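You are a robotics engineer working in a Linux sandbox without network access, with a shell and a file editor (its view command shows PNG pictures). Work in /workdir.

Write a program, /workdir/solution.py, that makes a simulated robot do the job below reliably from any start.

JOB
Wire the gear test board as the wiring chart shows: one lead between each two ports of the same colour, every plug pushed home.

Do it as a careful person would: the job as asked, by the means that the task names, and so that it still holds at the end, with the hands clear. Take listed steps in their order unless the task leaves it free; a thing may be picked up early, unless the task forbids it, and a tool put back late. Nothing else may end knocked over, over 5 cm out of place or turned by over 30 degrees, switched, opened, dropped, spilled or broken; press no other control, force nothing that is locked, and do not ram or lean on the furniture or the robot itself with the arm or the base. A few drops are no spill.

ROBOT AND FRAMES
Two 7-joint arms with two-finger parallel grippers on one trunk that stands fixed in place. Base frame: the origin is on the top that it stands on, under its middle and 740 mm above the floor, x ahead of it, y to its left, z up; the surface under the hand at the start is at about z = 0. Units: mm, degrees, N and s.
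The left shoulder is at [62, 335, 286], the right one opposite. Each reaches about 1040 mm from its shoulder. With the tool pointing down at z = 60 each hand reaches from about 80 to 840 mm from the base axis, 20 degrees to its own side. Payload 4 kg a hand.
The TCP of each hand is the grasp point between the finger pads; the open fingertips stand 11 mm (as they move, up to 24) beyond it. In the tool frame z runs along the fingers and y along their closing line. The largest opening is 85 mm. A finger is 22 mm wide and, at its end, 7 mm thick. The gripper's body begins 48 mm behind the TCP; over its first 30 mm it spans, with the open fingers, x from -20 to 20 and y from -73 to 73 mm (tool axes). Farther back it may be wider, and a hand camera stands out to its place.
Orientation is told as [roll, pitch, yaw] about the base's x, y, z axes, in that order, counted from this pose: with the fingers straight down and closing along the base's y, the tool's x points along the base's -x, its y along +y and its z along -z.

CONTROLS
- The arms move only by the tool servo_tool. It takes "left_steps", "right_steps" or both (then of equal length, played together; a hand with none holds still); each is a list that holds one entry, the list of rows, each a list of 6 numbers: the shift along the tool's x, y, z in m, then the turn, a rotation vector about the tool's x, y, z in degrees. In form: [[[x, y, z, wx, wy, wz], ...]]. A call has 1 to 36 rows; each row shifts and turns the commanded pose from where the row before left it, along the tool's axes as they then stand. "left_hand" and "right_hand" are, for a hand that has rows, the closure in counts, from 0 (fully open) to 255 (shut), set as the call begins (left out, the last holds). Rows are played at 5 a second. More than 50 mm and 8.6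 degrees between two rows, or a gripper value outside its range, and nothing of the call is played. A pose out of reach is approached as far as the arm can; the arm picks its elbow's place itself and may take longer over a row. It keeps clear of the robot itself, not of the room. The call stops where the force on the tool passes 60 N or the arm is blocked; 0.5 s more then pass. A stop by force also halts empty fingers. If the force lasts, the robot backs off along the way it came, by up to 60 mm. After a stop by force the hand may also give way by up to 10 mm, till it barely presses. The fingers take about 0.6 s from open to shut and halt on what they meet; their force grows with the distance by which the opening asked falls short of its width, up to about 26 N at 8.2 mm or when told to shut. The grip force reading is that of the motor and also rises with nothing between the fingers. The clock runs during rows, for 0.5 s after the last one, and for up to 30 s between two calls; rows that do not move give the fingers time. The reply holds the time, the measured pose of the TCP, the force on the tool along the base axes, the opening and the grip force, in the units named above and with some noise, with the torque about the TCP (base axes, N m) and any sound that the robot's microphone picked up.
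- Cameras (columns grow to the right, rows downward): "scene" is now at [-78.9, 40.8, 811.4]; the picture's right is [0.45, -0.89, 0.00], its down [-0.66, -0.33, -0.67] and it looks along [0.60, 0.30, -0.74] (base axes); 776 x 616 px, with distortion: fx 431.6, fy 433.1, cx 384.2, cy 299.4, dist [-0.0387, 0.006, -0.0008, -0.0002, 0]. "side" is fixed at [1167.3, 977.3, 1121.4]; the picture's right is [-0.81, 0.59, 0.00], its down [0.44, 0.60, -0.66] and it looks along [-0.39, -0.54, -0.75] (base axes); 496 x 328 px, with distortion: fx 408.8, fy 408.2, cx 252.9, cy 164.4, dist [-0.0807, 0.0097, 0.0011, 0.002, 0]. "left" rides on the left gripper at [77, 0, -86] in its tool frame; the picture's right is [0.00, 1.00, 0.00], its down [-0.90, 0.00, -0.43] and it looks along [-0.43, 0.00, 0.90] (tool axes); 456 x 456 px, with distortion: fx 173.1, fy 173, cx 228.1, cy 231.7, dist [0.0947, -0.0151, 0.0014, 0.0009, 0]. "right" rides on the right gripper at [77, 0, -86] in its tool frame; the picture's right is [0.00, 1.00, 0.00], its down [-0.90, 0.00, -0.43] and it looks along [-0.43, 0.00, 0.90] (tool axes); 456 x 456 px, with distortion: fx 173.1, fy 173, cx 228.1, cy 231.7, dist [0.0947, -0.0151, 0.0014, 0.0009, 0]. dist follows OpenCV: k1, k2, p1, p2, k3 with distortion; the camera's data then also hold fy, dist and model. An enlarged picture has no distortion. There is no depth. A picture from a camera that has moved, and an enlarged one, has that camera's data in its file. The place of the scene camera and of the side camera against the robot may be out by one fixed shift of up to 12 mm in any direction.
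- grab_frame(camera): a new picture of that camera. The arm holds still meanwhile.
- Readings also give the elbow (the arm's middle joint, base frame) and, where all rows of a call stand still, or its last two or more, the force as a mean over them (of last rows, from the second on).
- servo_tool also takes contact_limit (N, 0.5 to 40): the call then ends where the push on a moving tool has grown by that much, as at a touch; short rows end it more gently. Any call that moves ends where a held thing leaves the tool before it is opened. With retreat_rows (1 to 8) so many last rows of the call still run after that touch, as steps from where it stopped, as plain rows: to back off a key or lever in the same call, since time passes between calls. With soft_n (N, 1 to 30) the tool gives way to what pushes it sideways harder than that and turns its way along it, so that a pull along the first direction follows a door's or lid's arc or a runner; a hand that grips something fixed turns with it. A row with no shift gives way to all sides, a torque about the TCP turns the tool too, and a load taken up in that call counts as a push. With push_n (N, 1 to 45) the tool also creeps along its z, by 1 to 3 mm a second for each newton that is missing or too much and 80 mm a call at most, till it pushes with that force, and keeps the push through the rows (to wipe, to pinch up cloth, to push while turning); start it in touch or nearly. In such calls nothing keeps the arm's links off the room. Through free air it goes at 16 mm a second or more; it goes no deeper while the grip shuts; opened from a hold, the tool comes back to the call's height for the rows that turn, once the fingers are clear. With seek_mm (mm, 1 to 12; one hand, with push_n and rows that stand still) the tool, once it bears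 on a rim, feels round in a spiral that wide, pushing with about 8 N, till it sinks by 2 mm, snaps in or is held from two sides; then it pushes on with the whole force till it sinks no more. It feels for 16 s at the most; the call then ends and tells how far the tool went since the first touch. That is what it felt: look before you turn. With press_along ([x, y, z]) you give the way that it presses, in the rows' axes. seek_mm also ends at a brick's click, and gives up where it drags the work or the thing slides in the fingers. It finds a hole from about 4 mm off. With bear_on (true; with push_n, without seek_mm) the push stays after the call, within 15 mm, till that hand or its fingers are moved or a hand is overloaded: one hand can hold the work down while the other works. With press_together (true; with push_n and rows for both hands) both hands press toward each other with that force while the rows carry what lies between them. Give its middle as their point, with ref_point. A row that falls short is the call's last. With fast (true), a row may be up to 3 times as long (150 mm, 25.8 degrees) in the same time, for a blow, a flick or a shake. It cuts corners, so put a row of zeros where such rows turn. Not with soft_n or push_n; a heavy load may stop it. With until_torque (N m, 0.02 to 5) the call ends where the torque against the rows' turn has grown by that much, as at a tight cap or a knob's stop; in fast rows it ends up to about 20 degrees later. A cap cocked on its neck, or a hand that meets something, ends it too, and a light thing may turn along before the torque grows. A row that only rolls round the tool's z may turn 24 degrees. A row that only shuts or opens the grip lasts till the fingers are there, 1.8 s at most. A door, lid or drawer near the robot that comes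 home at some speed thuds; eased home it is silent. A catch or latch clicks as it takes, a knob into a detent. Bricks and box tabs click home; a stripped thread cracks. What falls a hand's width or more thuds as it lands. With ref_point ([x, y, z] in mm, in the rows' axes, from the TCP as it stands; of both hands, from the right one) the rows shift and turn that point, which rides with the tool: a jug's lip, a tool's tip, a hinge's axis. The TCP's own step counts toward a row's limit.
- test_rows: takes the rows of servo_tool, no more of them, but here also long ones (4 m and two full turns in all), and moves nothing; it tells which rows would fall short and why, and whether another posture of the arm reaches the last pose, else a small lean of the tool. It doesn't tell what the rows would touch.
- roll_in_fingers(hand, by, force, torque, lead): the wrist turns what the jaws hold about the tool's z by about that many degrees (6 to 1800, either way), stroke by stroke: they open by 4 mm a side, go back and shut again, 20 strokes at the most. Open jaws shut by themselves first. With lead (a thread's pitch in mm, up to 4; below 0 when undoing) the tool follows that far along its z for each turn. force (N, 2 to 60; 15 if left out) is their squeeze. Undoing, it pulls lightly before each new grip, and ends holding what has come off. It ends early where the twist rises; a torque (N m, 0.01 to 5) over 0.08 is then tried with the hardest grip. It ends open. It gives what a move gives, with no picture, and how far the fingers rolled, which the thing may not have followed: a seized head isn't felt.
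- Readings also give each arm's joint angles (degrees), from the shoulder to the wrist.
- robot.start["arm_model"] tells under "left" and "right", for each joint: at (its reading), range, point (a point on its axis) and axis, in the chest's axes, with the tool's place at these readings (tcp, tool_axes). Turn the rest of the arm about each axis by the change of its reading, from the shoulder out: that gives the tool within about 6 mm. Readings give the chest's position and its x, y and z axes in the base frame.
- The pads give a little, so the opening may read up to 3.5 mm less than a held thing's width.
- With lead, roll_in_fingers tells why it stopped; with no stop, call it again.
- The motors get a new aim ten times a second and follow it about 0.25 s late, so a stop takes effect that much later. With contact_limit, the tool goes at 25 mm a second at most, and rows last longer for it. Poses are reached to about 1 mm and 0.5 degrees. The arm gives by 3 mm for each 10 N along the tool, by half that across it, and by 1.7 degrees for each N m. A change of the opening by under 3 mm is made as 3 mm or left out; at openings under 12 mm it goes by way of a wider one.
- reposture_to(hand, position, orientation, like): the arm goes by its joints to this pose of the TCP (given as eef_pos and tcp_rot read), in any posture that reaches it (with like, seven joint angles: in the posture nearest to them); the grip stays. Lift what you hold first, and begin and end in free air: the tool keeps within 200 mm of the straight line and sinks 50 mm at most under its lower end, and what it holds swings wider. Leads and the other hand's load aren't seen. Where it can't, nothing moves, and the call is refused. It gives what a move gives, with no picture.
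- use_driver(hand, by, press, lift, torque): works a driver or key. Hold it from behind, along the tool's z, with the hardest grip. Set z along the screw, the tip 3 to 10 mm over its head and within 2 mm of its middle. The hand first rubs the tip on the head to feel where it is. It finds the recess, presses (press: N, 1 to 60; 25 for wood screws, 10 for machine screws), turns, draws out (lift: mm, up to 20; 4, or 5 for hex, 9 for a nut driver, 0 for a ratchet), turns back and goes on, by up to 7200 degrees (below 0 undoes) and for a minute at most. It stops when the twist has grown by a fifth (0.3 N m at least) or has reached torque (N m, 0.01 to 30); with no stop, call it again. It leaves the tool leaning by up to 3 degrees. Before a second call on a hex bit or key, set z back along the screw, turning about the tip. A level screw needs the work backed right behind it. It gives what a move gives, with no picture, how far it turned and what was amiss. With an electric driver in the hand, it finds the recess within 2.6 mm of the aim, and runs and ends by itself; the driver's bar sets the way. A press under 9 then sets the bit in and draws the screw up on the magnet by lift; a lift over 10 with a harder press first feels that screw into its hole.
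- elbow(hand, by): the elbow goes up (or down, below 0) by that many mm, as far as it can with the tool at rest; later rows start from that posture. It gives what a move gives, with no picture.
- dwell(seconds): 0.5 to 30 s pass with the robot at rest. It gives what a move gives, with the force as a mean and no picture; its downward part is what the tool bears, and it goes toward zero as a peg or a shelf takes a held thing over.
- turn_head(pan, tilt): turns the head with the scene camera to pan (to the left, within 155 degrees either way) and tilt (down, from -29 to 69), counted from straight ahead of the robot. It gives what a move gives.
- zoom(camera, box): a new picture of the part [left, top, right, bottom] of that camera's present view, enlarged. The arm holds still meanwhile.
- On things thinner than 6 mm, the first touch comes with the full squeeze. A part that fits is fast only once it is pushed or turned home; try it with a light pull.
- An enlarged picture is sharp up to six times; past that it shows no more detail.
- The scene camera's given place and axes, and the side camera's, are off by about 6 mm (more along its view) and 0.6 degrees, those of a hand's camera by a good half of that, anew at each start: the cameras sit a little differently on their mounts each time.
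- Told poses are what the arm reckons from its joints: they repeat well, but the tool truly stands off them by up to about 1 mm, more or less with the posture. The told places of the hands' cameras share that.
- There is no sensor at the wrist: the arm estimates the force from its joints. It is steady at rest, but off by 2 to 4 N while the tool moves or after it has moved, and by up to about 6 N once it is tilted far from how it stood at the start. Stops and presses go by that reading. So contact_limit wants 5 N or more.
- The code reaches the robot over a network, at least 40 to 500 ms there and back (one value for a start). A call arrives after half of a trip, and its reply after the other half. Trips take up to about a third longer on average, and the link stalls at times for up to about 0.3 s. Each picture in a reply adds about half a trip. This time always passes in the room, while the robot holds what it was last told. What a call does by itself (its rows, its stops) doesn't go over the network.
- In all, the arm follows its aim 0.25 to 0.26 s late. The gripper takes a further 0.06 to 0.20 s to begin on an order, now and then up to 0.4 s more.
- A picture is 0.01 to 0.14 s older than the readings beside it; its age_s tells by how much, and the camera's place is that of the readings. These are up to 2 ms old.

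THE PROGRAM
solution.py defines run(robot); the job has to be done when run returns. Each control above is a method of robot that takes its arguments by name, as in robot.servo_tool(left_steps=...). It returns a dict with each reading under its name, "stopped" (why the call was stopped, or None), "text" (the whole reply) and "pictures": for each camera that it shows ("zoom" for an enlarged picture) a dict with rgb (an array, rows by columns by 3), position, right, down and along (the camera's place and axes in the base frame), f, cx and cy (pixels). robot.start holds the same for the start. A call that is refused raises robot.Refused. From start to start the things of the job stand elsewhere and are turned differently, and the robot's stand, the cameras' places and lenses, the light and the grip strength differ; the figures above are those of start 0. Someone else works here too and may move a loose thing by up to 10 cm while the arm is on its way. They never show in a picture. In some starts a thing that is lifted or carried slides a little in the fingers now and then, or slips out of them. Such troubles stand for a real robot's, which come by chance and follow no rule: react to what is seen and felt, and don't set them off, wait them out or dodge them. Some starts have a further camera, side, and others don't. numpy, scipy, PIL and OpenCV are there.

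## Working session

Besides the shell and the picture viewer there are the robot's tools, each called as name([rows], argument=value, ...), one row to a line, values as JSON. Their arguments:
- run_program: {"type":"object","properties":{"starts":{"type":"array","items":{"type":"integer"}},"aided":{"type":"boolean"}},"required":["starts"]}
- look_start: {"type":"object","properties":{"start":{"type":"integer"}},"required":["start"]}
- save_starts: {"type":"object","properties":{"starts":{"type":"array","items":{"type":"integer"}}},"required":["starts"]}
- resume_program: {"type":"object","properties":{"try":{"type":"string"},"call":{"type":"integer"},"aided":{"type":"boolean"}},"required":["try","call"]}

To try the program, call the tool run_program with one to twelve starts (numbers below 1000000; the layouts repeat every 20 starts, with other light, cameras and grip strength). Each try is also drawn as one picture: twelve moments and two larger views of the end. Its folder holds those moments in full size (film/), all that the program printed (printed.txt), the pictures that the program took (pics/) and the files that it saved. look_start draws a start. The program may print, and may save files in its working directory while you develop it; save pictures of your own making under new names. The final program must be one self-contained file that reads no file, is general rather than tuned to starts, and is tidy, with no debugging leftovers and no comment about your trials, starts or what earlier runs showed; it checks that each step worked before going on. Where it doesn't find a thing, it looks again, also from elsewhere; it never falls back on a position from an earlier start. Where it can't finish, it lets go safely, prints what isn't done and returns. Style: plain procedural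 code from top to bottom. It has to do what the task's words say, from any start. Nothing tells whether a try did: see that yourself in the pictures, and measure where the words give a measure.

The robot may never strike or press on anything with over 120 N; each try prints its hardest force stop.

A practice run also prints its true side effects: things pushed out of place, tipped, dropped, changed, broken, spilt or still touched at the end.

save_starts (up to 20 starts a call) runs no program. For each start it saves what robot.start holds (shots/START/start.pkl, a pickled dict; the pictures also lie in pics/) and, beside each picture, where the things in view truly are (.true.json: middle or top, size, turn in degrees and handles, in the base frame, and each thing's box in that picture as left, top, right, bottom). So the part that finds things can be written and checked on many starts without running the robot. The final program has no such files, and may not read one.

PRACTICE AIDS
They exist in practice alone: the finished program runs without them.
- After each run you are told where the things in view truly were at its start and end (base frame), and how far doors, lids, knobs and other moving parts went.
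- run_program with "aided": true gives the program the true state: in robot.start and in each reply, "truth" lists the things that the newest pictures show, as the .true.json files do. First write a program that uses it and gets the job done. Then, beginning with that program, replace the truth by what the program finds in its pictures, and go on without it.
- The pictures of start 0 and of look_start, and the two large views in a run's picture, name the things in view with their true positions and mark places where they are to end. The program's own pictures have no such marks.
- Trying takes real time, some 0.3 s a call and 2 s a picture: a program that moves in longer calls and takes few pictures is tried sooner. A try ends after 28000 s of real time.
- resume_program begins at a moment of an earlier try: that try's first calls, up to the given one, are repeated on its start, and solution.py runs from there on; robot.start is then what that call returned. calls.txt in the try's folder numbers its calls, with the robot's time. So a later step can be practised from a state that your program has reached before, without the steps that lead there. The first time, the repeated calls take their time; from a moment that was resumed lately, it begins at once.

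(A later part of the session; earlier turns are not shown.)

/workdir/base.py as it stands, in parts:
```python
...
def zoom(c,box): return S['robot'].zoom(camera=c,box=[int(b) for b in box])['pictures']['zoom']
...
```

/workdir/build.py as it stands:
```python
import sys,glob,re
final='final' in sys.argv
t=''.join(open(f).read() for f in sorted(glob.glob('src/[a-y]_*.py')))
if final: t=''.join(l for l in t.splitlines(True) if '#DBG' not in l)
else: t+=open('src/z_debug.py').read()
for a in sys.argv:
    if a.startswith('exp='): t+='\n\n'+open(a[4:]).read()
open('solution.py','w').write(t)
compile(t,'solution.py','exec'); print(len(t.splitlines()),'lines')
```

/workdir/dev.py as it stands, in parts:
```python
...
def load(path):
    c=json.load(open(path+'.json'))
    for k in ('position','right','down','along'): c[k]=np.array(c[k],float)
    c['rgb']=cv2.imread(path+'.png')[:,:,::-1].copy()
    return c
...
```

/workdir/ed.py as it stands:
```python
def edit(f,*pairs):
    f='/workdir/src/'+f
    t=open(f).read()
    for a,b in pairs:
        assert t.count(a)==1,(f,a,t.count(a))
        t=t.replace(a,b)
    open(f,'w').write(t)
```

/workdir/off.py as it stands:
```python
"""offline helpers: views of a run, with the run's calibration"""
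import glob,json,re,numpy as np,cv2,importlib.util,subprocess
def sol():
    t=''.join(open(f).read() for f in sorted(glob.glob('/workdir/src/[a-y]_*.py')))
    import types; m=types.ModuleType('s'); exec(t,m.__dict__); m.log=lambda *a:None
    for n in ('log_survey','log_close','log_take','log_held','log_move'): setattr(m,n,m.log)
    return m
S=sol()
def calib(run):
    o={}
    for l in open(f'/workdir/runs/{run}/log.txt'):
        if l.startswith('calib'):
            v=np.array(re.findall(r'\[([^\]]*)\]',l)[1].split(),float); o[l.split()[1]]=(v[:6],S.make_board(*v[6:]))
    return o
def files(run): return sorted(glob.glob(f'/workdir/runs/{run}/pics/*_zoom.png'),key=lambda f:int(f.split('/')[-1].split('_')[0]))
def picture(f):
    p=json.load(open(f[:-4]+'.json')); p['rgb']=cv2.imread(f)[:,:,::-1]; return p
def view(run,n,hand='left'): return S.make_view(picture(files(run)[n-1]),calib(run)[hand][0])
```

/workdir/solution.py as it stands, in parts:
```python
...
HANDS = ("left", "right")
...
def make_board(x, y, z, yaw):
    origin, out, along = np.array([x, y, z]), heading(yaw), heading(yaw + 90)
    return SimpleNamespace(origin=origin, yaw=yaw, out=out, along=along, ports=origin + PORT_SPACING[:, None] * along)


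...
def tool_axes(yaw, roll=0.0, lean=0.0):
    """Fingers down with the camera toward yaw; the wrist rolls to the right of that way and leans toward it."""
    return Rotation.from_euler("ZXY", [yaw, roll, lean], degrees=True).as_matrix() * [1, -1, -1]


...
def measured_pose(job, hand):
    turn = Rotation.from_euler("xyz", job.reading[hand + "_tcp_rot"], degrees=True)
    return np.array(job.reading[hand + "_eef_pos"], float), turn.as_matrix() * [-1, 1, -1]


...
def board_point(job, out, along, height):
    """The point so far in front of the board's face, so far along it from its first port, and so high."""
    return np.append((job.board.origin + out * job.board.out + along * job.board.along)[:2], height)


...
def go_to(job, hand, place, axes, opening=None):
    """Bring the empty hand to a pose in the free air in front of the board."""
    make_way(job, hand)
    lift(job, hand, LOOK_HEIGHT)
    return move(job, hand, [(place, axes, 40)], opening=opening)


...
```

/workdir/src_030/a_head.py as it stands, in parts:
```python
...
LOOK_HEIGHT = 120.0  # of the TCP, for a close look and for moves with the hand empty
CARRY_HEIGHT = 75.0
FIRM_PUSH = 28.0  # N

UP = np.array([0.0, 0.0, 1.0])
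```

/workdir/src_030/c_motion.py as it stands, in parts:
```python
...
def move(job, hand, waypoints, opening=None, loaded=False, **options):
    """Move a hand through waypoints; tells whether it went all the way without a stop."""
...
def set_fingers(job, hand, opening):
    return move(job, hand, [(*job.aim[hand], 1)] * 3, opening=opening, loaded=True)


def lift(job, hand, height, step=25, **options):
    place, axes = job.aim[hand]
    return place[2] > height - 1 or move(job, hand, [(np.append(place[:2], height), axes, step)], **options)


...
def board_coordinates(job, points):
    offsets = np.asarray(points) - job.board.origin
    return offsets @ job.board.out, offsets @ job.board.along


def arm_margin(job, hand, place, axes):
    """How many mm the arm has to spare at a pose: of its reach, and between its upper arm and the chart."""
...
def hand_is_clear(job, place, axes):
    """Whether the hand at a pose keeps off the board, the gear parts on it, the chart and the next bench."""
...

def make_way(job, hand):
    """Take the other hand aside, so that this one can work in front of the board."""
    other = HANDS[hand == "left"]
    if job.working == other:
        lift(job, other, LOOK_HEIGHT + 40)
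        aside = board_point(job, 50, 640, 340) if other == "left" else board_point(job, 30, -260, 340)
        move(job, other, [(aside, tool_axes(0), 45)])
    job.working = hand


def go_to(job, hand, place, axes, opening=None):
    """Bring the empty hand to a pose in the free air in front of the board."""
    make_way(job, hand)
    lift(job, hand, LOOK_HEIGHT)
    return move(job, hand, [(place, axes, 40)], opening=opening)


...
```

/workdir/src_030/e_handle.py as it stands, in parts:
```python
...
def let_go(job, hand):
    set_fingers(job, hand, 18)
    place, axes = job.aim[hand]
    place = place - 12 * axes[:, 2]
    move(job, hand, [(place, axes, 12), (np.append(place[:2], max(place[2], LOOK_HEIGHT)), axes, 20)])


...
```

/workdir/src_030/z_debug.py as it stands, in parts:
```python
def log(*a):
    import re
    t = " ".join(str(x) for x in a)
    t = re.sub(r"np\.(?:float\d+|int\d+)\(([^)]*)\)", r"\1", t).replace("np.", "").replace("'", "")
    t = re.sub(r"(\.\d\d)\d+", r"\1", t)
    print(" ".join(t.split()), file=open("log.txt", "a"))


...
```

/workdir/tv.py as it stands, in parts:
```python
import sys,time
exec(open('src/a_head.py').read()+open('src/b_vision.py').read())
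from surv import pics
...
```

View /workdir/v/m.png

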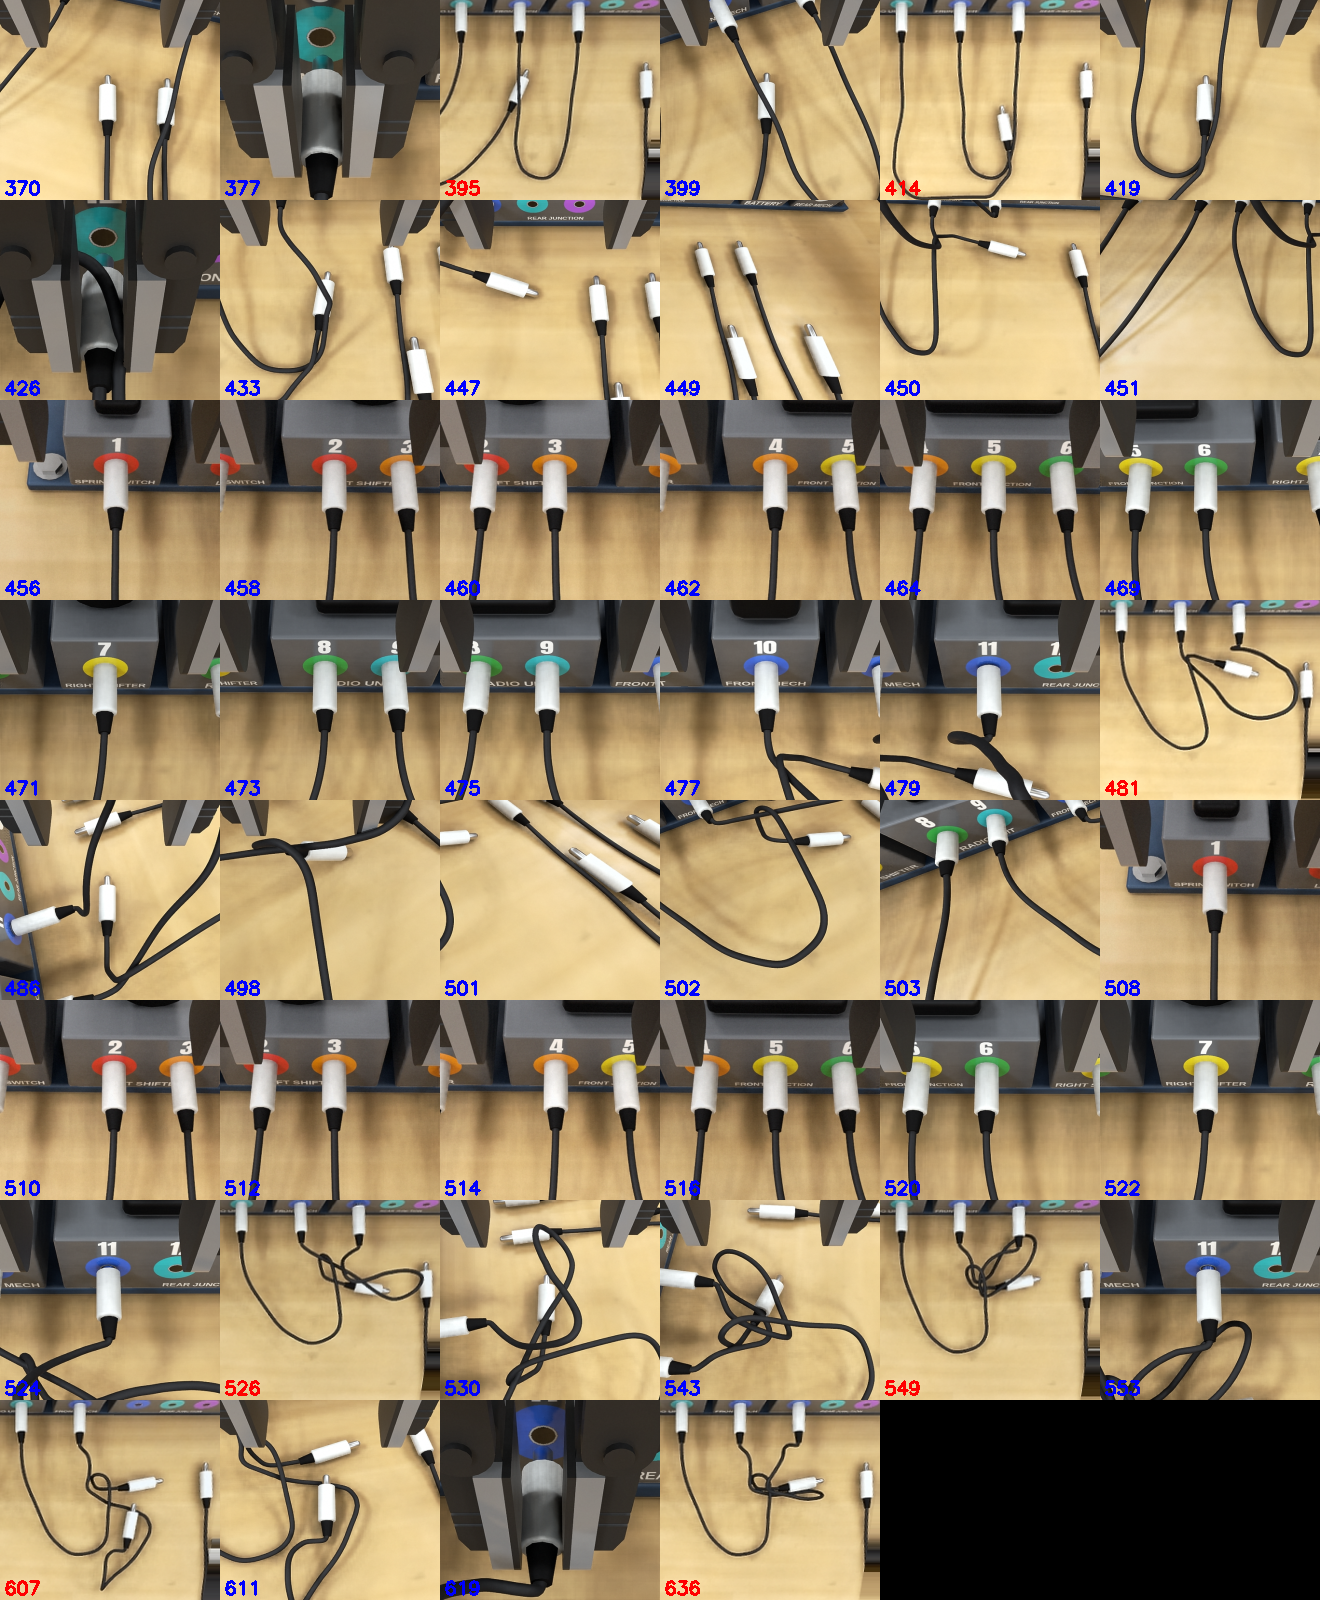

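```bash
cd /workdir && grep -h -i "stop" runs/0[12]*/log.txt | cut -c1-260 | sed -E 's/[-0-9.]+/N/g' | sort | uniq -c | sort -rn | head -12; python - <<'E'
import json
for n in (433,447,449,486,498,501):
    j=json.load(open(f'/workdir/runs/031_start133/pics/{n}_zoom.json')); print(n,j['position'])
E
sed -n '415,425p' runs/031_start133/calls.txt | tr '\n' ';'; cat mkexp.py; sed -n 205,214p src/c_motion.py | cut -c1-200; grep -n "stopped" src/*.py | cut -c1-220
```

```text
    725     l N N goal [N, N, N] [N, N, N] [N, N, N] F [N, N, N] op N q [N, N, N, N, N, N, N] el [N, N, N] None ['stops so far: N, the hardest at N N']
    211     l N N goal [N, N, N] [N, N, N] [N, N, N] F [N, N, N] op N q [N, N, N, N, N, N, N] el [N, N, N] stopped in row N (left hand): the force on the tool changed by as much as was aske
    204     l N N goal [N, N, N] [N, N, N] [N, N, N] F [N, N, N] op N q [N, N, N, N, N, N, N] el [N, N, N] stopped in row N (left hand): the force on the tool changed by as much as was ask
    166     l N N goal [N, N, N] [N, N, N] [N, N, N] F [N, N, N] op N q [N, N, N, N, N, N, N] el [N, N, N] stopped in row N (left hand): the force on the tool changed by as much as was as
    147     l N N goal [N, N, N] [N, N, N] [N, N, N] F [N, N, N] op N q [N, N, N, N, N, N, N] el [N, N, N] stopped in row N (left hand): the force on the tool changed by as much as was asked
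     88     l N N goal [N, N, N] [N, N, N] [N, N, N] F [N, N, N] op N q [N, N, N, N, N, N, N] el [N, N, N] None ['stops so far: N']
     73     l N N goal [N, N, N] [N, N, N] [N, N, N] F [N, N, N] op N q [N, N, N, N, N, N, N] el [N, N, N] stopped in row N (left hand): the force on the tool changed by as much as was a
     61     l N N goal [N, N, N] [N, N, N] [N, N, N] F [N, N, N] op N q [N, N, N, N, N, N, N] el [N, N, N] stopped in row N (left hand): the force on the tool changed by as much as was asked;
     59     r N N goal [N, N, N] [N, N, N] [N, N, N] F [N, N, N] op N q [N, N, N, N, N, N, N] el [N, N, N] None ['stops so far: N']
     54     l N N goal [N, N, N] [N, N, N] [N, N, N] F [N, N, N] op N q [N, N, N, N, N, N, N] el [N, N, N] stopped in row N (left hand): the force on the tool changed by as much as was 
     32     l N N goal [N, N, N] [N, N, N] [N, N, N] F [N, N, N] op N q [N, N, N, N, N, N, N] el [N, N, N] stopped in row N (left hand): the force on the tool changed by as much as was asked; 
     29     r N N goal [N, N, N] [N, N, N] [N, N, N] F [N, N, N] op N q [N, N, N, N, N, N, N] el [N, N, N] stopped in row N (right hand): the force on the tool changed by as much as was a
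433 [727.9, 362.4, 206.1]
447 [700.7, 374.0, 210.0]
449 [697.1, 313.8, 187.0]
486 [623.2, 251.7, 205.1]
498 [705.8, 288.1, 165.1]
501 [695.2, 278.3, 152.4]
415 797.1 s servo_tool;416 800.0 s servo_tool;417 800.6 s zoom;418 802.4 s servo_tool;419 802.9 s zoom;420 804.5 s servo_tool;421 805.0 s zoom;422 806.6 s servo_tool;423 807.2 s zoom;424 808.9 s servo_tool;425 809.4 s zoom;"""mkexp.py RUN seated unseated BODYFILE : builds a solution.py that goes on from a resumed moment"""
import sys,re,pickle,numpy as np,subprocess
run,seated,unseated,body=sys.argv[1:5]
s=pickle.load(open(f"shots/{run.split('start')[1]}/start.pkl",'rb'))
am={h:{k:np.asarray(v).tolist() for k,v in s['arm_model'][h].items() if k in('at','point','axis')} for h in('left','right')}
cam={h:{k:float(s['pictures'][h][k]) for k in('cx','cy','f')} for h in('left','right')}
cal={l.split()[1]:[float(x) for x in re.findall(r'\[([^\]]*)\]',l)[1].split()] for l in open(f'runs/{run}/log.txt') if l.startswith('calib')}
fl=float(np.median([float(x) for x in re.findall(r'floor (-?[\d.]+)',open(f'runs/{run}/log.txt').read())]))
state=re.search(r'    job = SimpleNamespace\(robot=robot.*?\]\)\n    job.shots',open('src/e_handle.py').read(),re.S).group(0)
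open('exp.py','w').write(f'''
def run(robot):
{state} = 0
    job.robot=SimpleNamespace(start=dict(arm_model={am!r},pictures={{h:dict({cam!r}[h],rgb=np.zeros((456,456,3))) for h in HANDS}}),servo_tool=robot.servo_tool,zoom=robot.zoom)
    for h,v in {cal!r}.items():
        job.mount[h]=np.array(v[:6]); job.board_for[h]=make_board(*v[6:]); job.aim[h]=measured_pose(job,h); job.table_height[h]={fl}
    job.board=job.board_for["left"]; job.seated=set([{seated}]); job.unseated=set([{unseated}])
    job.pairs=[(0,1),(2,3),(4,6),(5,7),(8,11),(9,10),(12,14),(13,15)]
    job.partner = {{port: mate for pair in job.pairs for port, mate in (pair, pair[::-1])}}
'''+''.join('    '+l for l in open(body)))
subprocess.run(['python','build.py','exp=exp.py'])
                  * np.linalg.norm(board.ports[port] - view.eye) / 0.3 for view, port, pixel in sightings]
        return np.concatenate([np.ravel(misses), guess[:3] / 0.5, guess[3:6] / 4, [(guess[8] - PORT_HEIGHT) / 0.3]])

    fit = least_squares(errors, [*job.mount[hand], *job.board.origin, job.board.yaw], loss="soft_l1")
    job.mount[hand], job.board_for[hand] = fit.x[:6], make_board(*fit.x[6:])
    if hand == "left":
        job.board = job.board_for[hand]
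    log("calib", hand, len(sightings), [p for _, p, _ in sightings], fit.x.round(2), "rms %.2f" % (0.3 * np.sqrt(np.mean(fit.fun[:-7] ** 2))))  #DBG
    return np.median(abs(fit.fun)) < 2
src/c_motion.py:48:        if job.reading["stopped"]:
src/z_debug.py:18:          'q', r[hand + '_joint angles'], 'el', r[hand + '_elbow'], r['stopped'], extra, file=open("log.txt", "a"))
```

```bash
cd /workdir && python - <<'E'
from off import *
run='031_start133'; fs=files(run)
calls=[l.split() for l in open(f'runs/{run}/calls.txt')]
z=[c for c in calls if c[-1]=='zoom']
print(len(z),len(fs))
for f,c in zip(fs,z):
    n=int(f.split('/')[-1][:3])
    if n in (419,426,433,447,449,486,498,501): print(n,c)
E
sed -n '392,412p' runs/031_start133/calls.txt | tr '\n' ';'; echo; grep -h "stopped in" runs/0[12]*/log.txt | grep -v "changed by as much" | sed -E 's/.*(stopped in)/\1/' | cut -c1-330 | sort | uniq -c | sort -rn | head
```

```text
167 167
419 ['369', '699.9', 's', 'zoom']
426 ['376', '719.1', 's', 'zoom']
433 ['383', '736.0', 's', 'zoom']
447 ['396', '768.8', 's', 'zoom']
449 ['398', '771.7', 's', 'zoom']
486 ['433', '822.8', 's', 'zoom']
498 ['445', '851.7', 's', 'zoom']
501 ['448', '855.8', 's', 'zoom']
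392 762.7 s servo_tool;393 765.2 s servo_tool;394 766.4 s servo_tool;395 768.2 s servo_tool;396 768.8 s zoom;397 771.1 s servo_tool;398 771.7 s zoom;399 772.5 s zoom;400 773.4 s zoom;401 775.9 s servo_tool;402 777.9 s servo_tool;403 780.8 s servo_tool;404 781.4 s zoom;405 783.2 s servo_tool;406 783.7 s zoom;407 785.5 s servo_tool;408 786.0 s zoom;409 787.8 s servo_tool;410 788.3 s zoom;411 789.7 s servo_tool;412 790.3 s zoom;
      3 stopped in row 1 (right hand): the arm was blocked; the commanded pose is now the measured one']
      3 stopped in row 1 (left hand): the force on the tool passed its limit at 61 N (the readings are from after the stop); the commanded pose is now the measured one']
      2 stopped in row 1 (left hand): the force on the tool passed its limit at 60 N (the readings are from after the stop); the commanded pose is now the measured one']
      1 stopped in row 2 (left hand): the held thing left the tool; the commanded pose is now the measured one']
      1 stopped in row 1 (left hand): the force on the tool passed its limit at 63 N (the readings are from after the stop); the commanded pose is now the measured one']
      1 stopped in row 1 (left hand): the force on the tool passed its limit at 62 N (the readings are from after the stop); the commanded pose is now the measured one']
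      1 stopped in row 1 (left hand): the arm was blocked; the commanded pose is now the measured one']
```

```bash
cd /workdir && cp solution.py solution_030.py && cat > exp.py <<'E'
def run(robot):
    job = SimpleNamespace(robot=robot, reading=robot.start, aim={}, working="left", snaps=0, shots=0,
                          board=make_board(550.4, -127, 30, 0), mount={h: np.zeros(6) for h in HANDS}, poor_surveys=0)
    for h in HANDS:
        job.aim[h] = measured_pose(job, h)
    r = job.reading
    print(r["left_eef_pos"], r["left_wrist_force"], r["left_opening"])
    robot.grab_frame(camera="left")
    robot.zoom(camera="left", box=[108, 180, 348, 420])
    for k in range(3):
        ok = go_to(job, "left", board_point(job, 100, 320, 345), tool_axes(0, lean=-8), opening=90)
        r = job.reading
        print(ok, r["stopped"], r["left_eef_pos"], r["left_wrist_force"], r["left_opening"], r["text"][:300])
        robot.grab_frame(camera="left")
        if ok:
            break
E
python build.py final exp=exp.py
```

```text
1353 lines
```

resume_program(try="031_start133", call=396)

```text
start 133: the program ran to its end; ended at 783 s after 10 calls; force stops 0; side effects: none; picture: runs/032_start133/film.png
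truly, at the start (base frame, mm): gear lead middle [804.0, -139.0, 2.0]; white plug middle [711.0, -125.0, 6.0], turned 70.0 degrees; white plug middle [724.0, -89.0, 6.0], turned 70.0 degrees; gear lead middle [743.0, -1.0, 3.0]; white plug middle [649.0, -15.0, 5.0], turned 87.0 degrees; white plug middle [652.0, 24.0, 6.0], turned 86.0 degrees; gear lead middle [700.0, 41.0, 2.0]; white plug middle [609.0, 68.0, 6.0], turned 61.0 degrees; white plug middle [628.0, 102.0, 6.0], turned 61.0 degrees; gear lead middle [783.0, 138.0, 2.0]; white plug middle [689.0, 127.0, 6.0], turned 85.0 degrees; white plug middle [692.0, 165.0, 6.0], turned 85.0 degrees; gear lead middle [729.0, 282.0, 2.0]; white plug middle [645.0, 238.0, 6.0], turned 107.0 degrees; white plug middle [636.0, 275.0, 6.0], turned 101.0 degrees; gear lead middle [737.0, 344.0, 2.0]
truly, at the end (base frame, mm): gear lead middle [654.0, -102.0, 16.0]; white plug middle [563.0, -127.0, 30.0], turned 90.0 degrees; white plug middle [563.0, -72.0, 30.0], turned 90.0 degrees; gear lead middle [654.0, -13.0, 16.0]; white plug middle [563.0, -40.0, 30.0], turned 90.0 degrees; white plug middle [563.0, 15.0, 30.0], turned 90.0 degrees; gear lead middle [653.0, 90.0, 16.0]; white plug middle [563.0, 47.0, 30.0], turned 90.0 degrees; white plug middle [563.0, 134.0, 30.0], turned 90.0 degrees; gear lead middle [652.0, 133.0, 16.0]; white plug middle [563.0, 79.0, 30.0], turned 90.0 degrees; white plug middle [563.0, 189.0, 30.0], turned 90.0 degrees; gear lead middle [644.0, 267.0, 22.0]; white plug middle [563.0, 221.0, 30.0], turned 90.0 degrees; white plug middle [608.0, 337.0, 7.0], turned 166.0 degrees; gear lead middle [640.0, 316.0, 60.0]
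[623.3, 374.8, 122.9] [-0.8, -1.4, -7.7] 42.8
False stopped in row 5 (left hand): the arm was blocked; the commanded pose is now the measured one [611.0, 317.4, 108.0] [-2.9, 5.1, -10.4] 81.6 time_s: 772.6
left_eef_pos: [611.0, 317.4, 108.0]
left_tcp_rot: [-3.4, -6.1, 180.0]
left_wrist_force: [-2.9, 5.1, -10.4]
left_ft_torque: [0.16, -0.2, -0.17]
left_opening: 81.6
left_grasp_force: 0.1
left_joint angles: [5.5, 47.5, 5.2, 72.0, -0.7, 66.8, -1.3]
left_elbow: [370.2, 304.8, 570.1]
right_ee
False stopped in row 4 (left hand): the arm was blocked; the commanded pose is now the measured one [566.7, 293.8, 14.9] [11.8, -8.5, 63.0] 87.2 time_s: 776.5
left_eef_pos: [566.7, 293.8, 14.9]
left_tcp_rot: [-5.5, -20.5, -178.9]
left_wrist_force: [11.8, -8.5, 63.0]
left_ft_torque: [-5.92, 0.12, 1.47]
left_opening: 87.2
left_grasp_force: 3.6
left_joint angles: [8.0, 60.5, 4.9, 66.4, -0.9, 74.1, -4.5]
left_elbow: [424.2, 283.7, 491.9]
right_e
True None [651.2, 192.3, 344.3] [-0.3, -0.1, -0.4] 85.2 time_s: 782.2
left_eef_pos: [651.2, 192.3, 344.3]
left_tcp_rot: [-0.1, 7.5, -180.0]
left_wrist_force: [-0.3, -0.1, -0.4]
left_ft_torque: [-0.16, 0.04, -0.01]
left_opening: 85.2
left_grasp_force: 0.0
left_joint angles: [15.6, 37.2, 4.2, 47.2, -0.9, 88.4, -12.5]
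left_elbow: [307.0, 266.0, 621.1]
right
```

```bash
cd /workdir && cp solution_030.py solution.py && ls runs/032_start133/pics/*.png runs/032_start133/film; cat runs/032_start133/calls.txt | tail -12; python - <<'E'
import glob,cv2,numpy as np
fs=sorted(glob.glob('/workdir/runs/032_start133/pics/*.png'))[-5:]
ims=[cv2.resize(cv2.imread(f),(456,456)) for f in fs]
for im,f in zip(ims,fs): cv2.putText(im,f.split('/')[-1],(4,20),0,.6,(0,0,255),2)
ims.append(0*ims[0])
cv2.imwrite('/workdir/v/m.png',np.vstack([np.hstack(ims[:3]),np.hstack(ims[3:6])]))
E
```

```text
runs/032_start133/pics/448_zoom.png
runs/032_start133/pics/449_left.png
runs/032_start133/pics/450_zoom.png
runs/032_start133/pics/452_left.png
runs/032_start133/pics/455_left.png
runs/032_start133/pics/459_left.png

runs/032_start133/film:
00_0s.png
01_45s.png
02_71s.png
03_110s.png
04_154s.png
05_192s.png
06_265s.png
07_330s.png
08_461s.png
09_631s.png
10_699s.png
11_783s.png
395 768.2 s servo_tool
396 768.8 s zoom
397 769.5 s grab_frame
398 770.4 s zoom
399 772.6 s servo_tool
400 773.2 s grab_frame
401 774.7 s servo_tool
402 776.5 s servo_tool
403 777.5 s grab_frame
404 779.8 s servo_tool
405 782.2 s servo_tool
406 782.7 s grab_frame
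```

View /workdir/v/m.png

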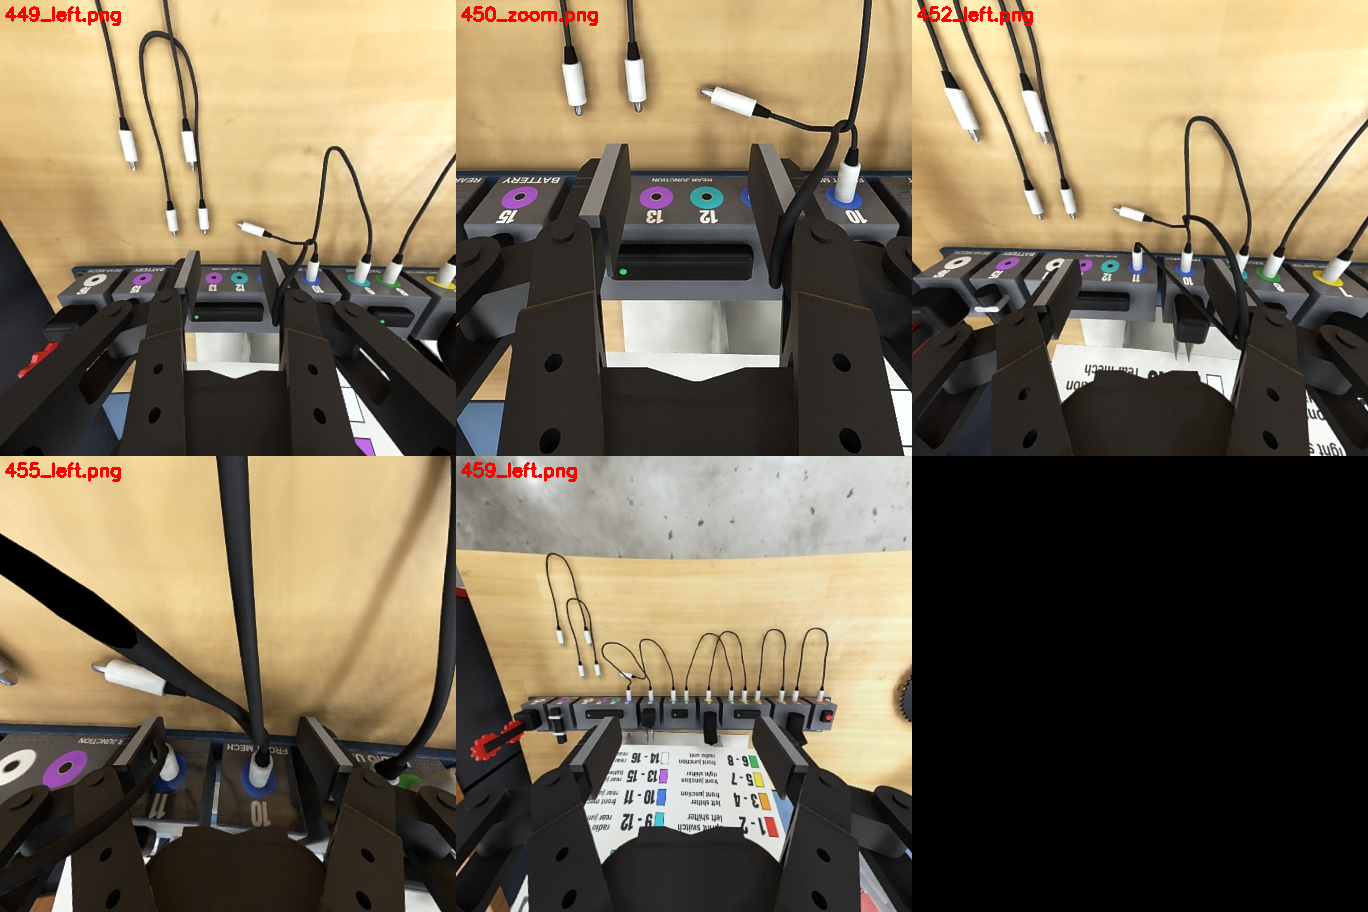

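```bash
cd /workdir && cat > exp.py <<'E'
def run(robot):
    job = SimpleNamespace(robot=robot, reading=robot.start, aim={}, working="left", snaps=0, shots=0,
                          board=make_board(550.4, -127, 30, 0), mount={h: np.zeros(6) for h in HANDS}, poor_surveys=0)
    for h in HANDS:
        job.aim[h] = measured_pose(job, h)
    hand = "left"
    def say(tag, ok):
        r = job.reading
        print(tag, ok, (r["stopped"] or "")[:40], r["left_eef_pos"], r["left_wrist_force"], r["left_ft_torque"], r["left_opening"])
        robot.zoom(camera="left", box=[68, 100, 388, 420])
    start, axes = job.aim[hand]
    low = np.append(start[:2], 85)
    for side in (1, -1, 2, -2):
        ok = lift(job, hand, 190, 5, contact_limit=8); say("rise", ok)
        if ok:
            break
        here = job.aim[hand][0]
        move(job, hand, [(np.append(here[:2], 85), axes, 10)], opening=90)
        ok = move(job, hand, [(low + 60 * side * job.board.along, axes, 5)], contact_limit=8); say("side %d" % side, ok)
E
python build.py final exp=exp.py
```

```text
1356 lines
```

resume_program(try="031_start133", call=396)

```text
start 133: the program ran to its end; ended at 785 s after 7 calls; force stops 0; side effects: none; picture: runs/033_start133/film.png
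truly, at the start (base frame, mm): gear lead middle [804.0, -139.0, 2.0]; white plug middle [711.0, -125.0, 6.0], turned 70.0 degrees; white plug middle [724.0, -89.0, 6.0], turned 70.0 degrees; gear lead middle [743.0, -1.0, 3.0]; white plug middle [649.0, -15.0, 5.0], turned 87.0 degrees; white plug middle [652.0, 24.0, 6.0], turned 86.0 degrees; gear lead middle [700.0, 41.0, 2.0]; white plug middle [609.0, 68.0, 6.0], turned 61.0 degrees; white plug middle [628.0, 102.0, 6.0], turned 61.0 degrees; gear lead middle [783.0, 138.0, 2.0]; white plug middle [689.0, 127.0, 6.0], turned 85.0 degrees; white plug middle [692.0, 165.0, 6.0], turned 85.0 degrees; gear lead middle [729.0, 282.0, 2.0]; white plug middle [645.0, 238.0, 6.0], turned 107.0 degrees; white plug middle [636.0, 275.0, 6.0], turned 101.0 degrees; gear lead middle [737.0, 344.0, 2.0]
truly, at the end (base frame, mm): gear lead middle [654.0, -102.0, 16.0]; white plug middle [563.0, -127.0, 30.0], turned 90.0 degrees; white plug middle [563.0, -72.0, 30.0], turned 90.0 degrees; gear lead middle [654.0, -13.0, 16.0]; white plug middle [563.0, -40.0, 30.0], turned 90.0 degrees; white plug middle [563.0, 15.0, 30.0], turned 90.0 degrees; gear lead middle [653.0, 90.0, 16.0]; white plug middle [563.0, 47.0, 30.0], turned 90.0 degrees; white plug middle [563.0, 134.0, 30.0], turned 90.0 degrees; gear lead middle [652.0, 133.0, 16.0]; white plug middle [563.0, 79.0, 30.0], turned 90.0 degrees; white plug middle [563.0, 189.0, 30.0], turned 90.0 degrees; gear lead middle [640.0, 270.0, 22.0]; white plug middle [563.0, 221.0, 30.0], turned 90.0 degrees; white plug middle [606.0, 339.0, 7.0], turned 163.0 degrees; gear lead middle [636.0, 329.0, 61.0]
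rise False stopped in row 4 (left hand): the force  [621.0, 373.6, 125.4] [-2.1, -0.7, -6.7] [0.0, -0.22, 0.0] 42.8
side 1 True  [623.7, 434.8, 85.5] [1.2, -1.6, 0.4] [-0.01, 0.19, -0.05] 84.0
rise True  [623.1, 434.7, 190.3] [1.3, 1.6, 0.5] [-0.38, 0.18, -0.01] 84.0
```

```bash
cd /workdir && cp solution_030.py solution.py && cat > last.py <<'E'
import glob,cv2,numpy as np,sys
fs=sorted(glob.glob(f'/workdir/runs/{sys.argv[1]}/pics/*.png'))[-int(sys.argv[2]):]
ims=[cv2.resize(cv2.imread(f),(340,340),interpolation=cv2.INTER_AREA) for f in fs]
for im,f in zip(ims,fs): cv2.putText(im,f.split('/')[-1],(4,20),0,.6,(0,0,255),2)
while len(ims)%4: ims.append(0*ims[0])
cv2.imwrite('/workdir/v/m.png',np.vstack([np.hstack(ims[i:i+4]) for i in range(0,len(ims),4)]))
E
python last.py 033_start133 3; sed -n '384,396p;433,450p' runs/031_start133/calls.txt | sed 's/ s servo_tool//' | tr '\n' ';'
```

```text
384 738.4;385 742.8;386 744.0;387 745.9;388 749.2;389 755.0;390 756.4;391 760.9;392 762.7;393 765.2;394 766.4;395 768.2;396 768.8 s zoom;433 822.8 s zoom;434 825.2;435 829.5;436 830.7;437 832.6;438 838.0;439 839.4;440 843.4;441 845.3;442 847.3;443 849.2;444 851.1;445 851.7 s zoom;446 853.5;447 855.2;448 855.8 s zoom;449 856.5 s zoom;450 857.4 s zoom;
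```

View /workdir/v/m.png

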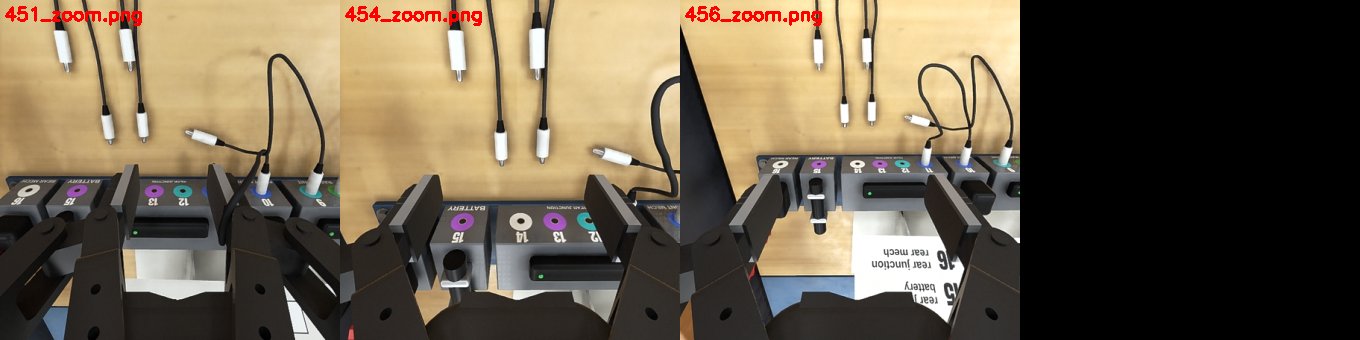

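```bash
cd /workdir && python - <<'E'
from ed import edit
edit('a_head.py',("""CARRY_HEIGHT = 75.0
""","""CARRY_HEIGHT = 75.0
FREE_HEIGHT = 190.0  # a wired cable that hangs on a finger grows taut below this
"""))
edit('c_motion.py',('''def make_way(job, hand):''','''def rise_free(job, hand):
    """Rise gently from among the cables, shedding any that hangs on a finger; tells whether the hand came free."""
    start, axes = job.aim[hand]
    out, along = board_coordinates(job, start)
    for aside in (60, -60, 120, -120, 0):
        spot = job.aim[hand][0][:2]
        tops = [top for top in (FREE_HEIGHT, 165, 140) if arm_margin(job, hand, np.append(spot, top), axes) > 0]
        if lift(job, hand, max(tops, default=LOOK_HEIGHT), 10, contact_limit=9):
            return True
        log("hooked", hand, aside)  #DBG
        slack = board_point(job, max(out, 70), along + aside, CARRY_HEIGHT)
        if arm_margin(job, hand, slack, axes) > 0 and hand_is_clear(job, slack, axes):
            move(job, hand, [(np.append(spot, CARRY_HEIGHT), axes, 10)], contact_limit=15)
            move(job, hand, [(slack, axes, 10)], opening=90, contact_limit=9)
    return False


def make_way(job, hand):'''),
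('''    return move(job, hand, [(place, axes, 40)], opening=opening)
''','''    if move(job, hand, [(place, axes, 40)], opening=opening):
        return True
    return rise_free(job, hand) and move(job, hand, [(place, axes, 20)], opening=opening, contact_limit=9)
'''))
edit('e_handle.py',('''max(place[2], LOOK_HEIGHT)), axes, 20)])
''','''max(place[2], CARRY_HEIGHT)), axes, 20)])
    rise_free(job, hand)
'''))
E
cat > exp.py <<'E'
def run(robot):
    job = SimpleNamespace(robot=robot, reading=robot.start, aim={}, working="left", snaps=0, shots=0,
                          board=make_board(550.4, -127, 30, 0), mount={h: np.zeros(6) for h in HANDS}, poor_surveys=0)
    for h in HANDS:
        job.aim[h] = measured_pose(job, h)
    plain = globals()["move"]
    def traced(job, hand, *a, **k):
        ok = plain(job, hand, *a, **k)
        r = job.reading
        print(ok, (r["stopped"] or "")[27:60], r["left_eef_pos"], r["left_wrist_force"], r["left_opening"])
        if k.get("contact_limit") == 9: robot.zoom(camera="left", box=[68, 100, 388, 420])
        return ok
    globals()["move"] = traced
    print(job.reading["left_eef_pos"], job.reading["left_tcp_rot"], job.reading["left_opening"])
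    let_go(job, "left")
    go_to(job, "left", board_point(job, 100, 320, 345), tool_axes(0, lean=-8), opening=90)
E
python build.py final exp=exp.py; sed -n '433,445p' runs/031_start133/calls.txt | tr '\n' ';'
```

```text
1373 lines
433 822.8 s zoom;434 825.2 s servo_tool;435 829.5 s servo_tool;436 830.7 s servo_tool;437 832.6 s servo_tool;438 838.0 s servo_tool;439 839.4 s servo_tool;440 843.4 s servo_tool;441 845.3 s servo_tool;442 847.3 s servo_tool;443 849.2 s servo_tool;444 851.1 s servo_tool;445 851.7 s zoom;
```

resume_program(try="031_start133", call=441)

```text
start 133: the program ran to its end; ended at 889 s after 29 calls; force stops 0; side effects: none; picture: runs/034_start133/film.png
truly, at the start (base frame, mm): gear lead middle [804.0, -139.0, 2.0]; white plug middle [711.0, -125.0, 6.0], turned 70.0 degrees; white plug middle [724.0, -89.0, 6.0], turned 70.0 degrees; gear lead middle [743.0, -1.0, 3.0]; white plug middle [649.0, -15.0, 5.0], turned 87.0 degrees; white plug middle [652.0, 24.0, 6.0], turned 86.0 degrees; gear lead middle [700.0, 41.0, 2.0]; white plug middle [609.0, 68.0, 6.0], turned 61.0 degrees; white plug middle [628.0, 102.0, 6.0], turned 61.0 degrees; gear lead middle [783.0, 138.0, 2.0]; white plug middle [689.0, 127.0, 6.0], turned 85.0 degrees; white plug middle [692.0, 165.0, 6.0], turned 85.0 degrees; gear lead middle [729.0, 282.0, 2.0]; white plug middle [645.0, 238.0, 6.0], turned 107.0 degrees; white plug middle [636.0, 275.0, 6.0], turned 101.0 degrees; gear lead middle [737.0, 344.0, 2.0]
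truly, at the end (base frame, mm): gear lead middle [654.0, -102.0, 16.0]; white plug middle [563.0, -127.0, 30.0], turned 90.0 degrees; white plug middle [563.0, -72.0, 30.0], turned 90.0 degrees; gear lead middle [654.0, -13.0, 16.0]; white plug middle [563.0, -40.0, 30.0], turned 90.0 degrees; white plug middle [563.0, 15.0, 30.0], turned 90.0 degrees; gear lead middle [653.0, 90.0, 16.0]; white plug middle [563.0, 47.0, 30.0], turned 90.0 degrees; white plug middle [563.0, 134.0, 30.0], turned 90.0 degrees; gear lead middle [652.0, 133.0, 16.0]; white plug middle [563.0, 79.0, 30.0], turned 90.0 degrees; white plug middle [563.0, 189.0, 30.0], turned 90.0 degrees; gear lead middle [643.0, 280.0, 19.0]; white plug middle [563.0, 221.0, 30.0], turned 90.0 degrees; white plug middle [611.0, 357.0, 6.0], turned 179.0 degrees; gear lead middle [627.0, 335.0, 32.0]
[651.7, 338.3, 27.8] [4.4, -0.5, 141.9] 18.4
True  [651.7, 338.3, 27.7] [-1.0, 0.2, 1.3] 18.4
True  [647.7, 340.9, 69.4] [-6.8, 1.4, -5.7] 18.8
False ): the force on the tool changed  [641.5, 342.6, 79.5] [-2.9, 0.8, -3.3] 18.8
True  [646.8, 341.3, 74.6] [-4.0, 0.7, -4.6] 18.8
False ): the force on the tool changed  [640.5, 344.1, 71.5] [-6.8, -3.1, -1.9] 41.6
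False ): the force on the tool changed  [633.5, 344.8, 76.1] [-5.0, 0.4, -3.5] 47.2
True  [638.0, 342.9, 72.3] [-9.7, -2.3, -4.8] 47.6
False ): the force on the tool changed  [637.5, 336.2, 68.2] [-3.5, 1.7, -3.4] 50.4
False ): the force on the tool changed  [630.3, 339.3, 73.0] [-4.9, 1.2, -5.5] 56.8
True  [633.8, 337.9, 71.2] [-9.8, 2.2, -9.1] 57.2
False ): the force on the tool changed  [631.3, 342.7, 69.6] [-5.8, -4.5, -3.8] 58.8
False ): the force on the tool changed  [625.3, 343.7, 74.9] [-3.3, -0.7, -4.3] 59.2
True  [629.1, 342.0, 72.7] [-6.1, -1.5, -4.8] 58.8
False ): the force on the tool changed  [629.0, 337.6, 69.2] [-1.8, 1.0, -1.0] 60.8
False ): the force on the tool changed  [625.2, 340.0, 73.3] [-1.5, -0.3, -2.5] 60.8
True  [627.2, 339.0, 73.0] [-4.0, 1.8, -5.7] 60.4
False ): the force on the tool changed  [631.6, 337.8, 68.2] [-4.5, -0.3, -2.9] 60.8
False ): the arm was blocked; the comma [618.7, 343.7, 81.9] [-2.5, 1.3, -6.7] 60.0
True  [652.3, 194.9, 350.4] [0.2, -1.0, -0.5] 83.6
```

```bash
cd /workdir && cp solution_030.py solution.py && tail -5 runs/034_start133/printed.txt; tail -8 runs/034_start133/calls.txt | tr '\n' ';'; python last.py 034_start133 12
```

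```text
False ): the force on the tool changed  [625.2, 340.0, 73.3] [-1.5, -0.3, -2.5] 60.8
True  [627.2, 339.0, 73.0] [-4.0, 1.8, -5.7] 60.4
False ): the force on the tool changed  [631.6, 337.8, 68.2] [-4.5, -0.3, -2.9] 60.8
False ): the arm was blocked; the comma [618.7, 343.7, 81.9] [-2.5, 1.3, -6.7] 60.0
True  [652.3, 194.9, 350.4] [0.2, -1.0, -0.5] 83.6
463 876.7 s zoom;464 878.8 s servo_tool;465 879.4 s zoom;466 880.9 s servo_tool;467 882.8 s servo_tool;468 883.3 s zoom;469 885.7 s servo_tool;470 888.4 s servo_tool;
```

View /workdir/v/m.png

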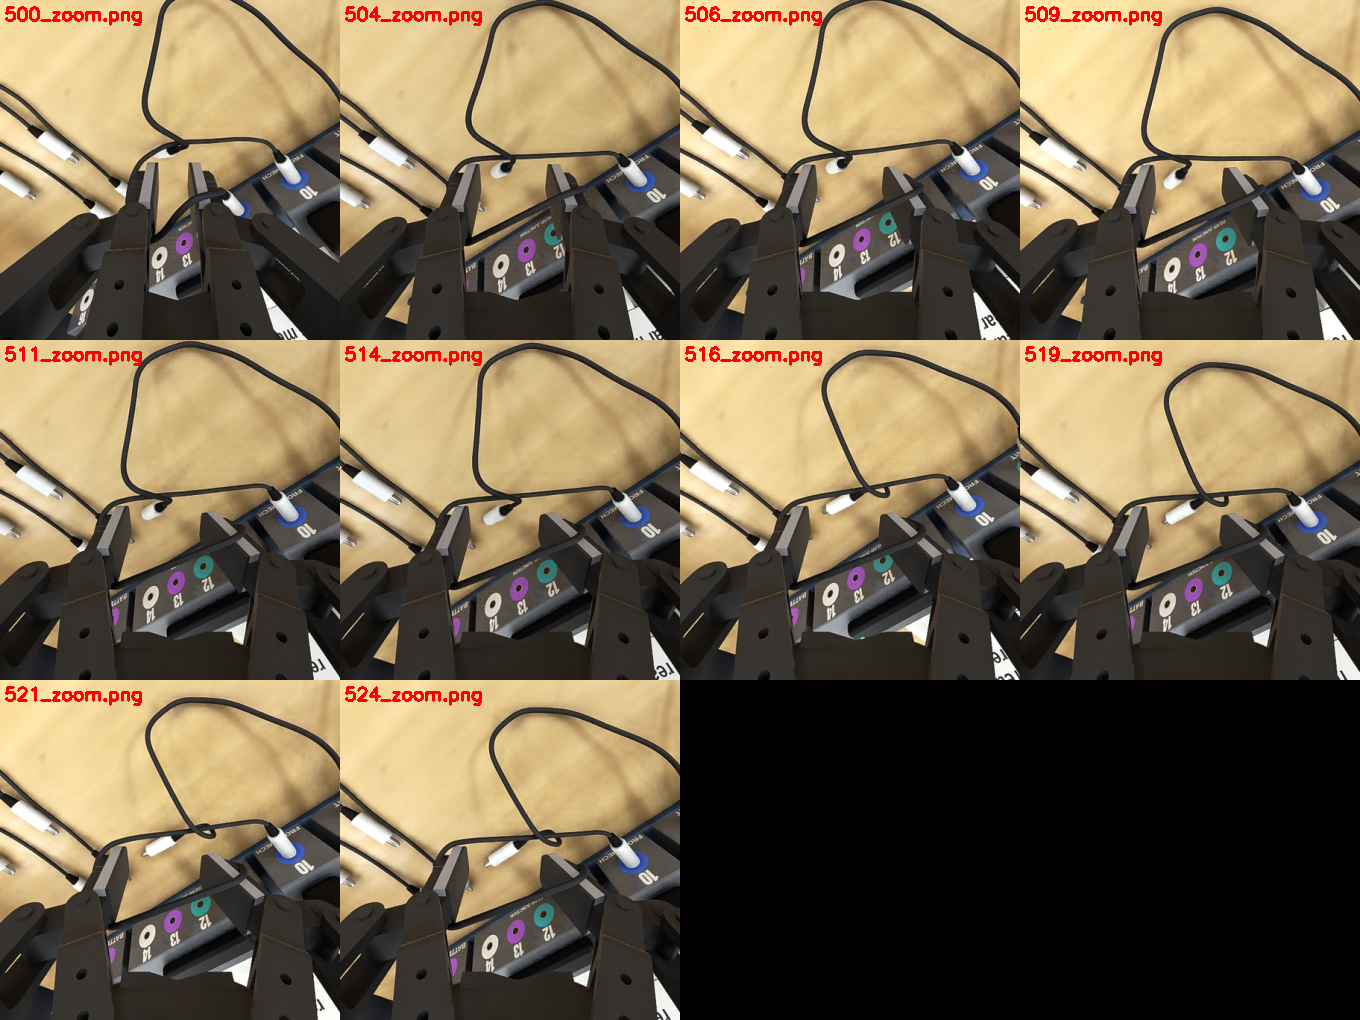

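```bash
cd /workdir && python - <<'E'
from ed import edit
edit('c_motion.py',('''    out, along = board_coordinates(job, start)
    for aside in (60, -60, 120, -120, 0):
''','''    out, along = 40 + 35 * abs(axes[:, 1] @ job.board.out), board_coordinates(job, start)[1]
    for aside in (0, -40, 40, -80, 80, 0):
'''),('''        slack = board_point(job, max(out, 70), along + aside, CARRY_HEIGHT)
''','''        slack = board_point(job, out, along + aside, CARRY_HEIGHT)
'''),('''            move(job, hand, [(np.append(spot, CARRY_HEIGHT), axes, 10)], contact_limit=15)
            move(job, hand, [(slack, axes, 10)], opening=90, contact_limit=9)
''','''            move(job, hand, [(slack, axes, 10)], opening=18, contact_limit=9)
            set_fingers(job, hand, 90)
'''))
E
python build.py final exp=exp.py
```

```text
1373 lines
```

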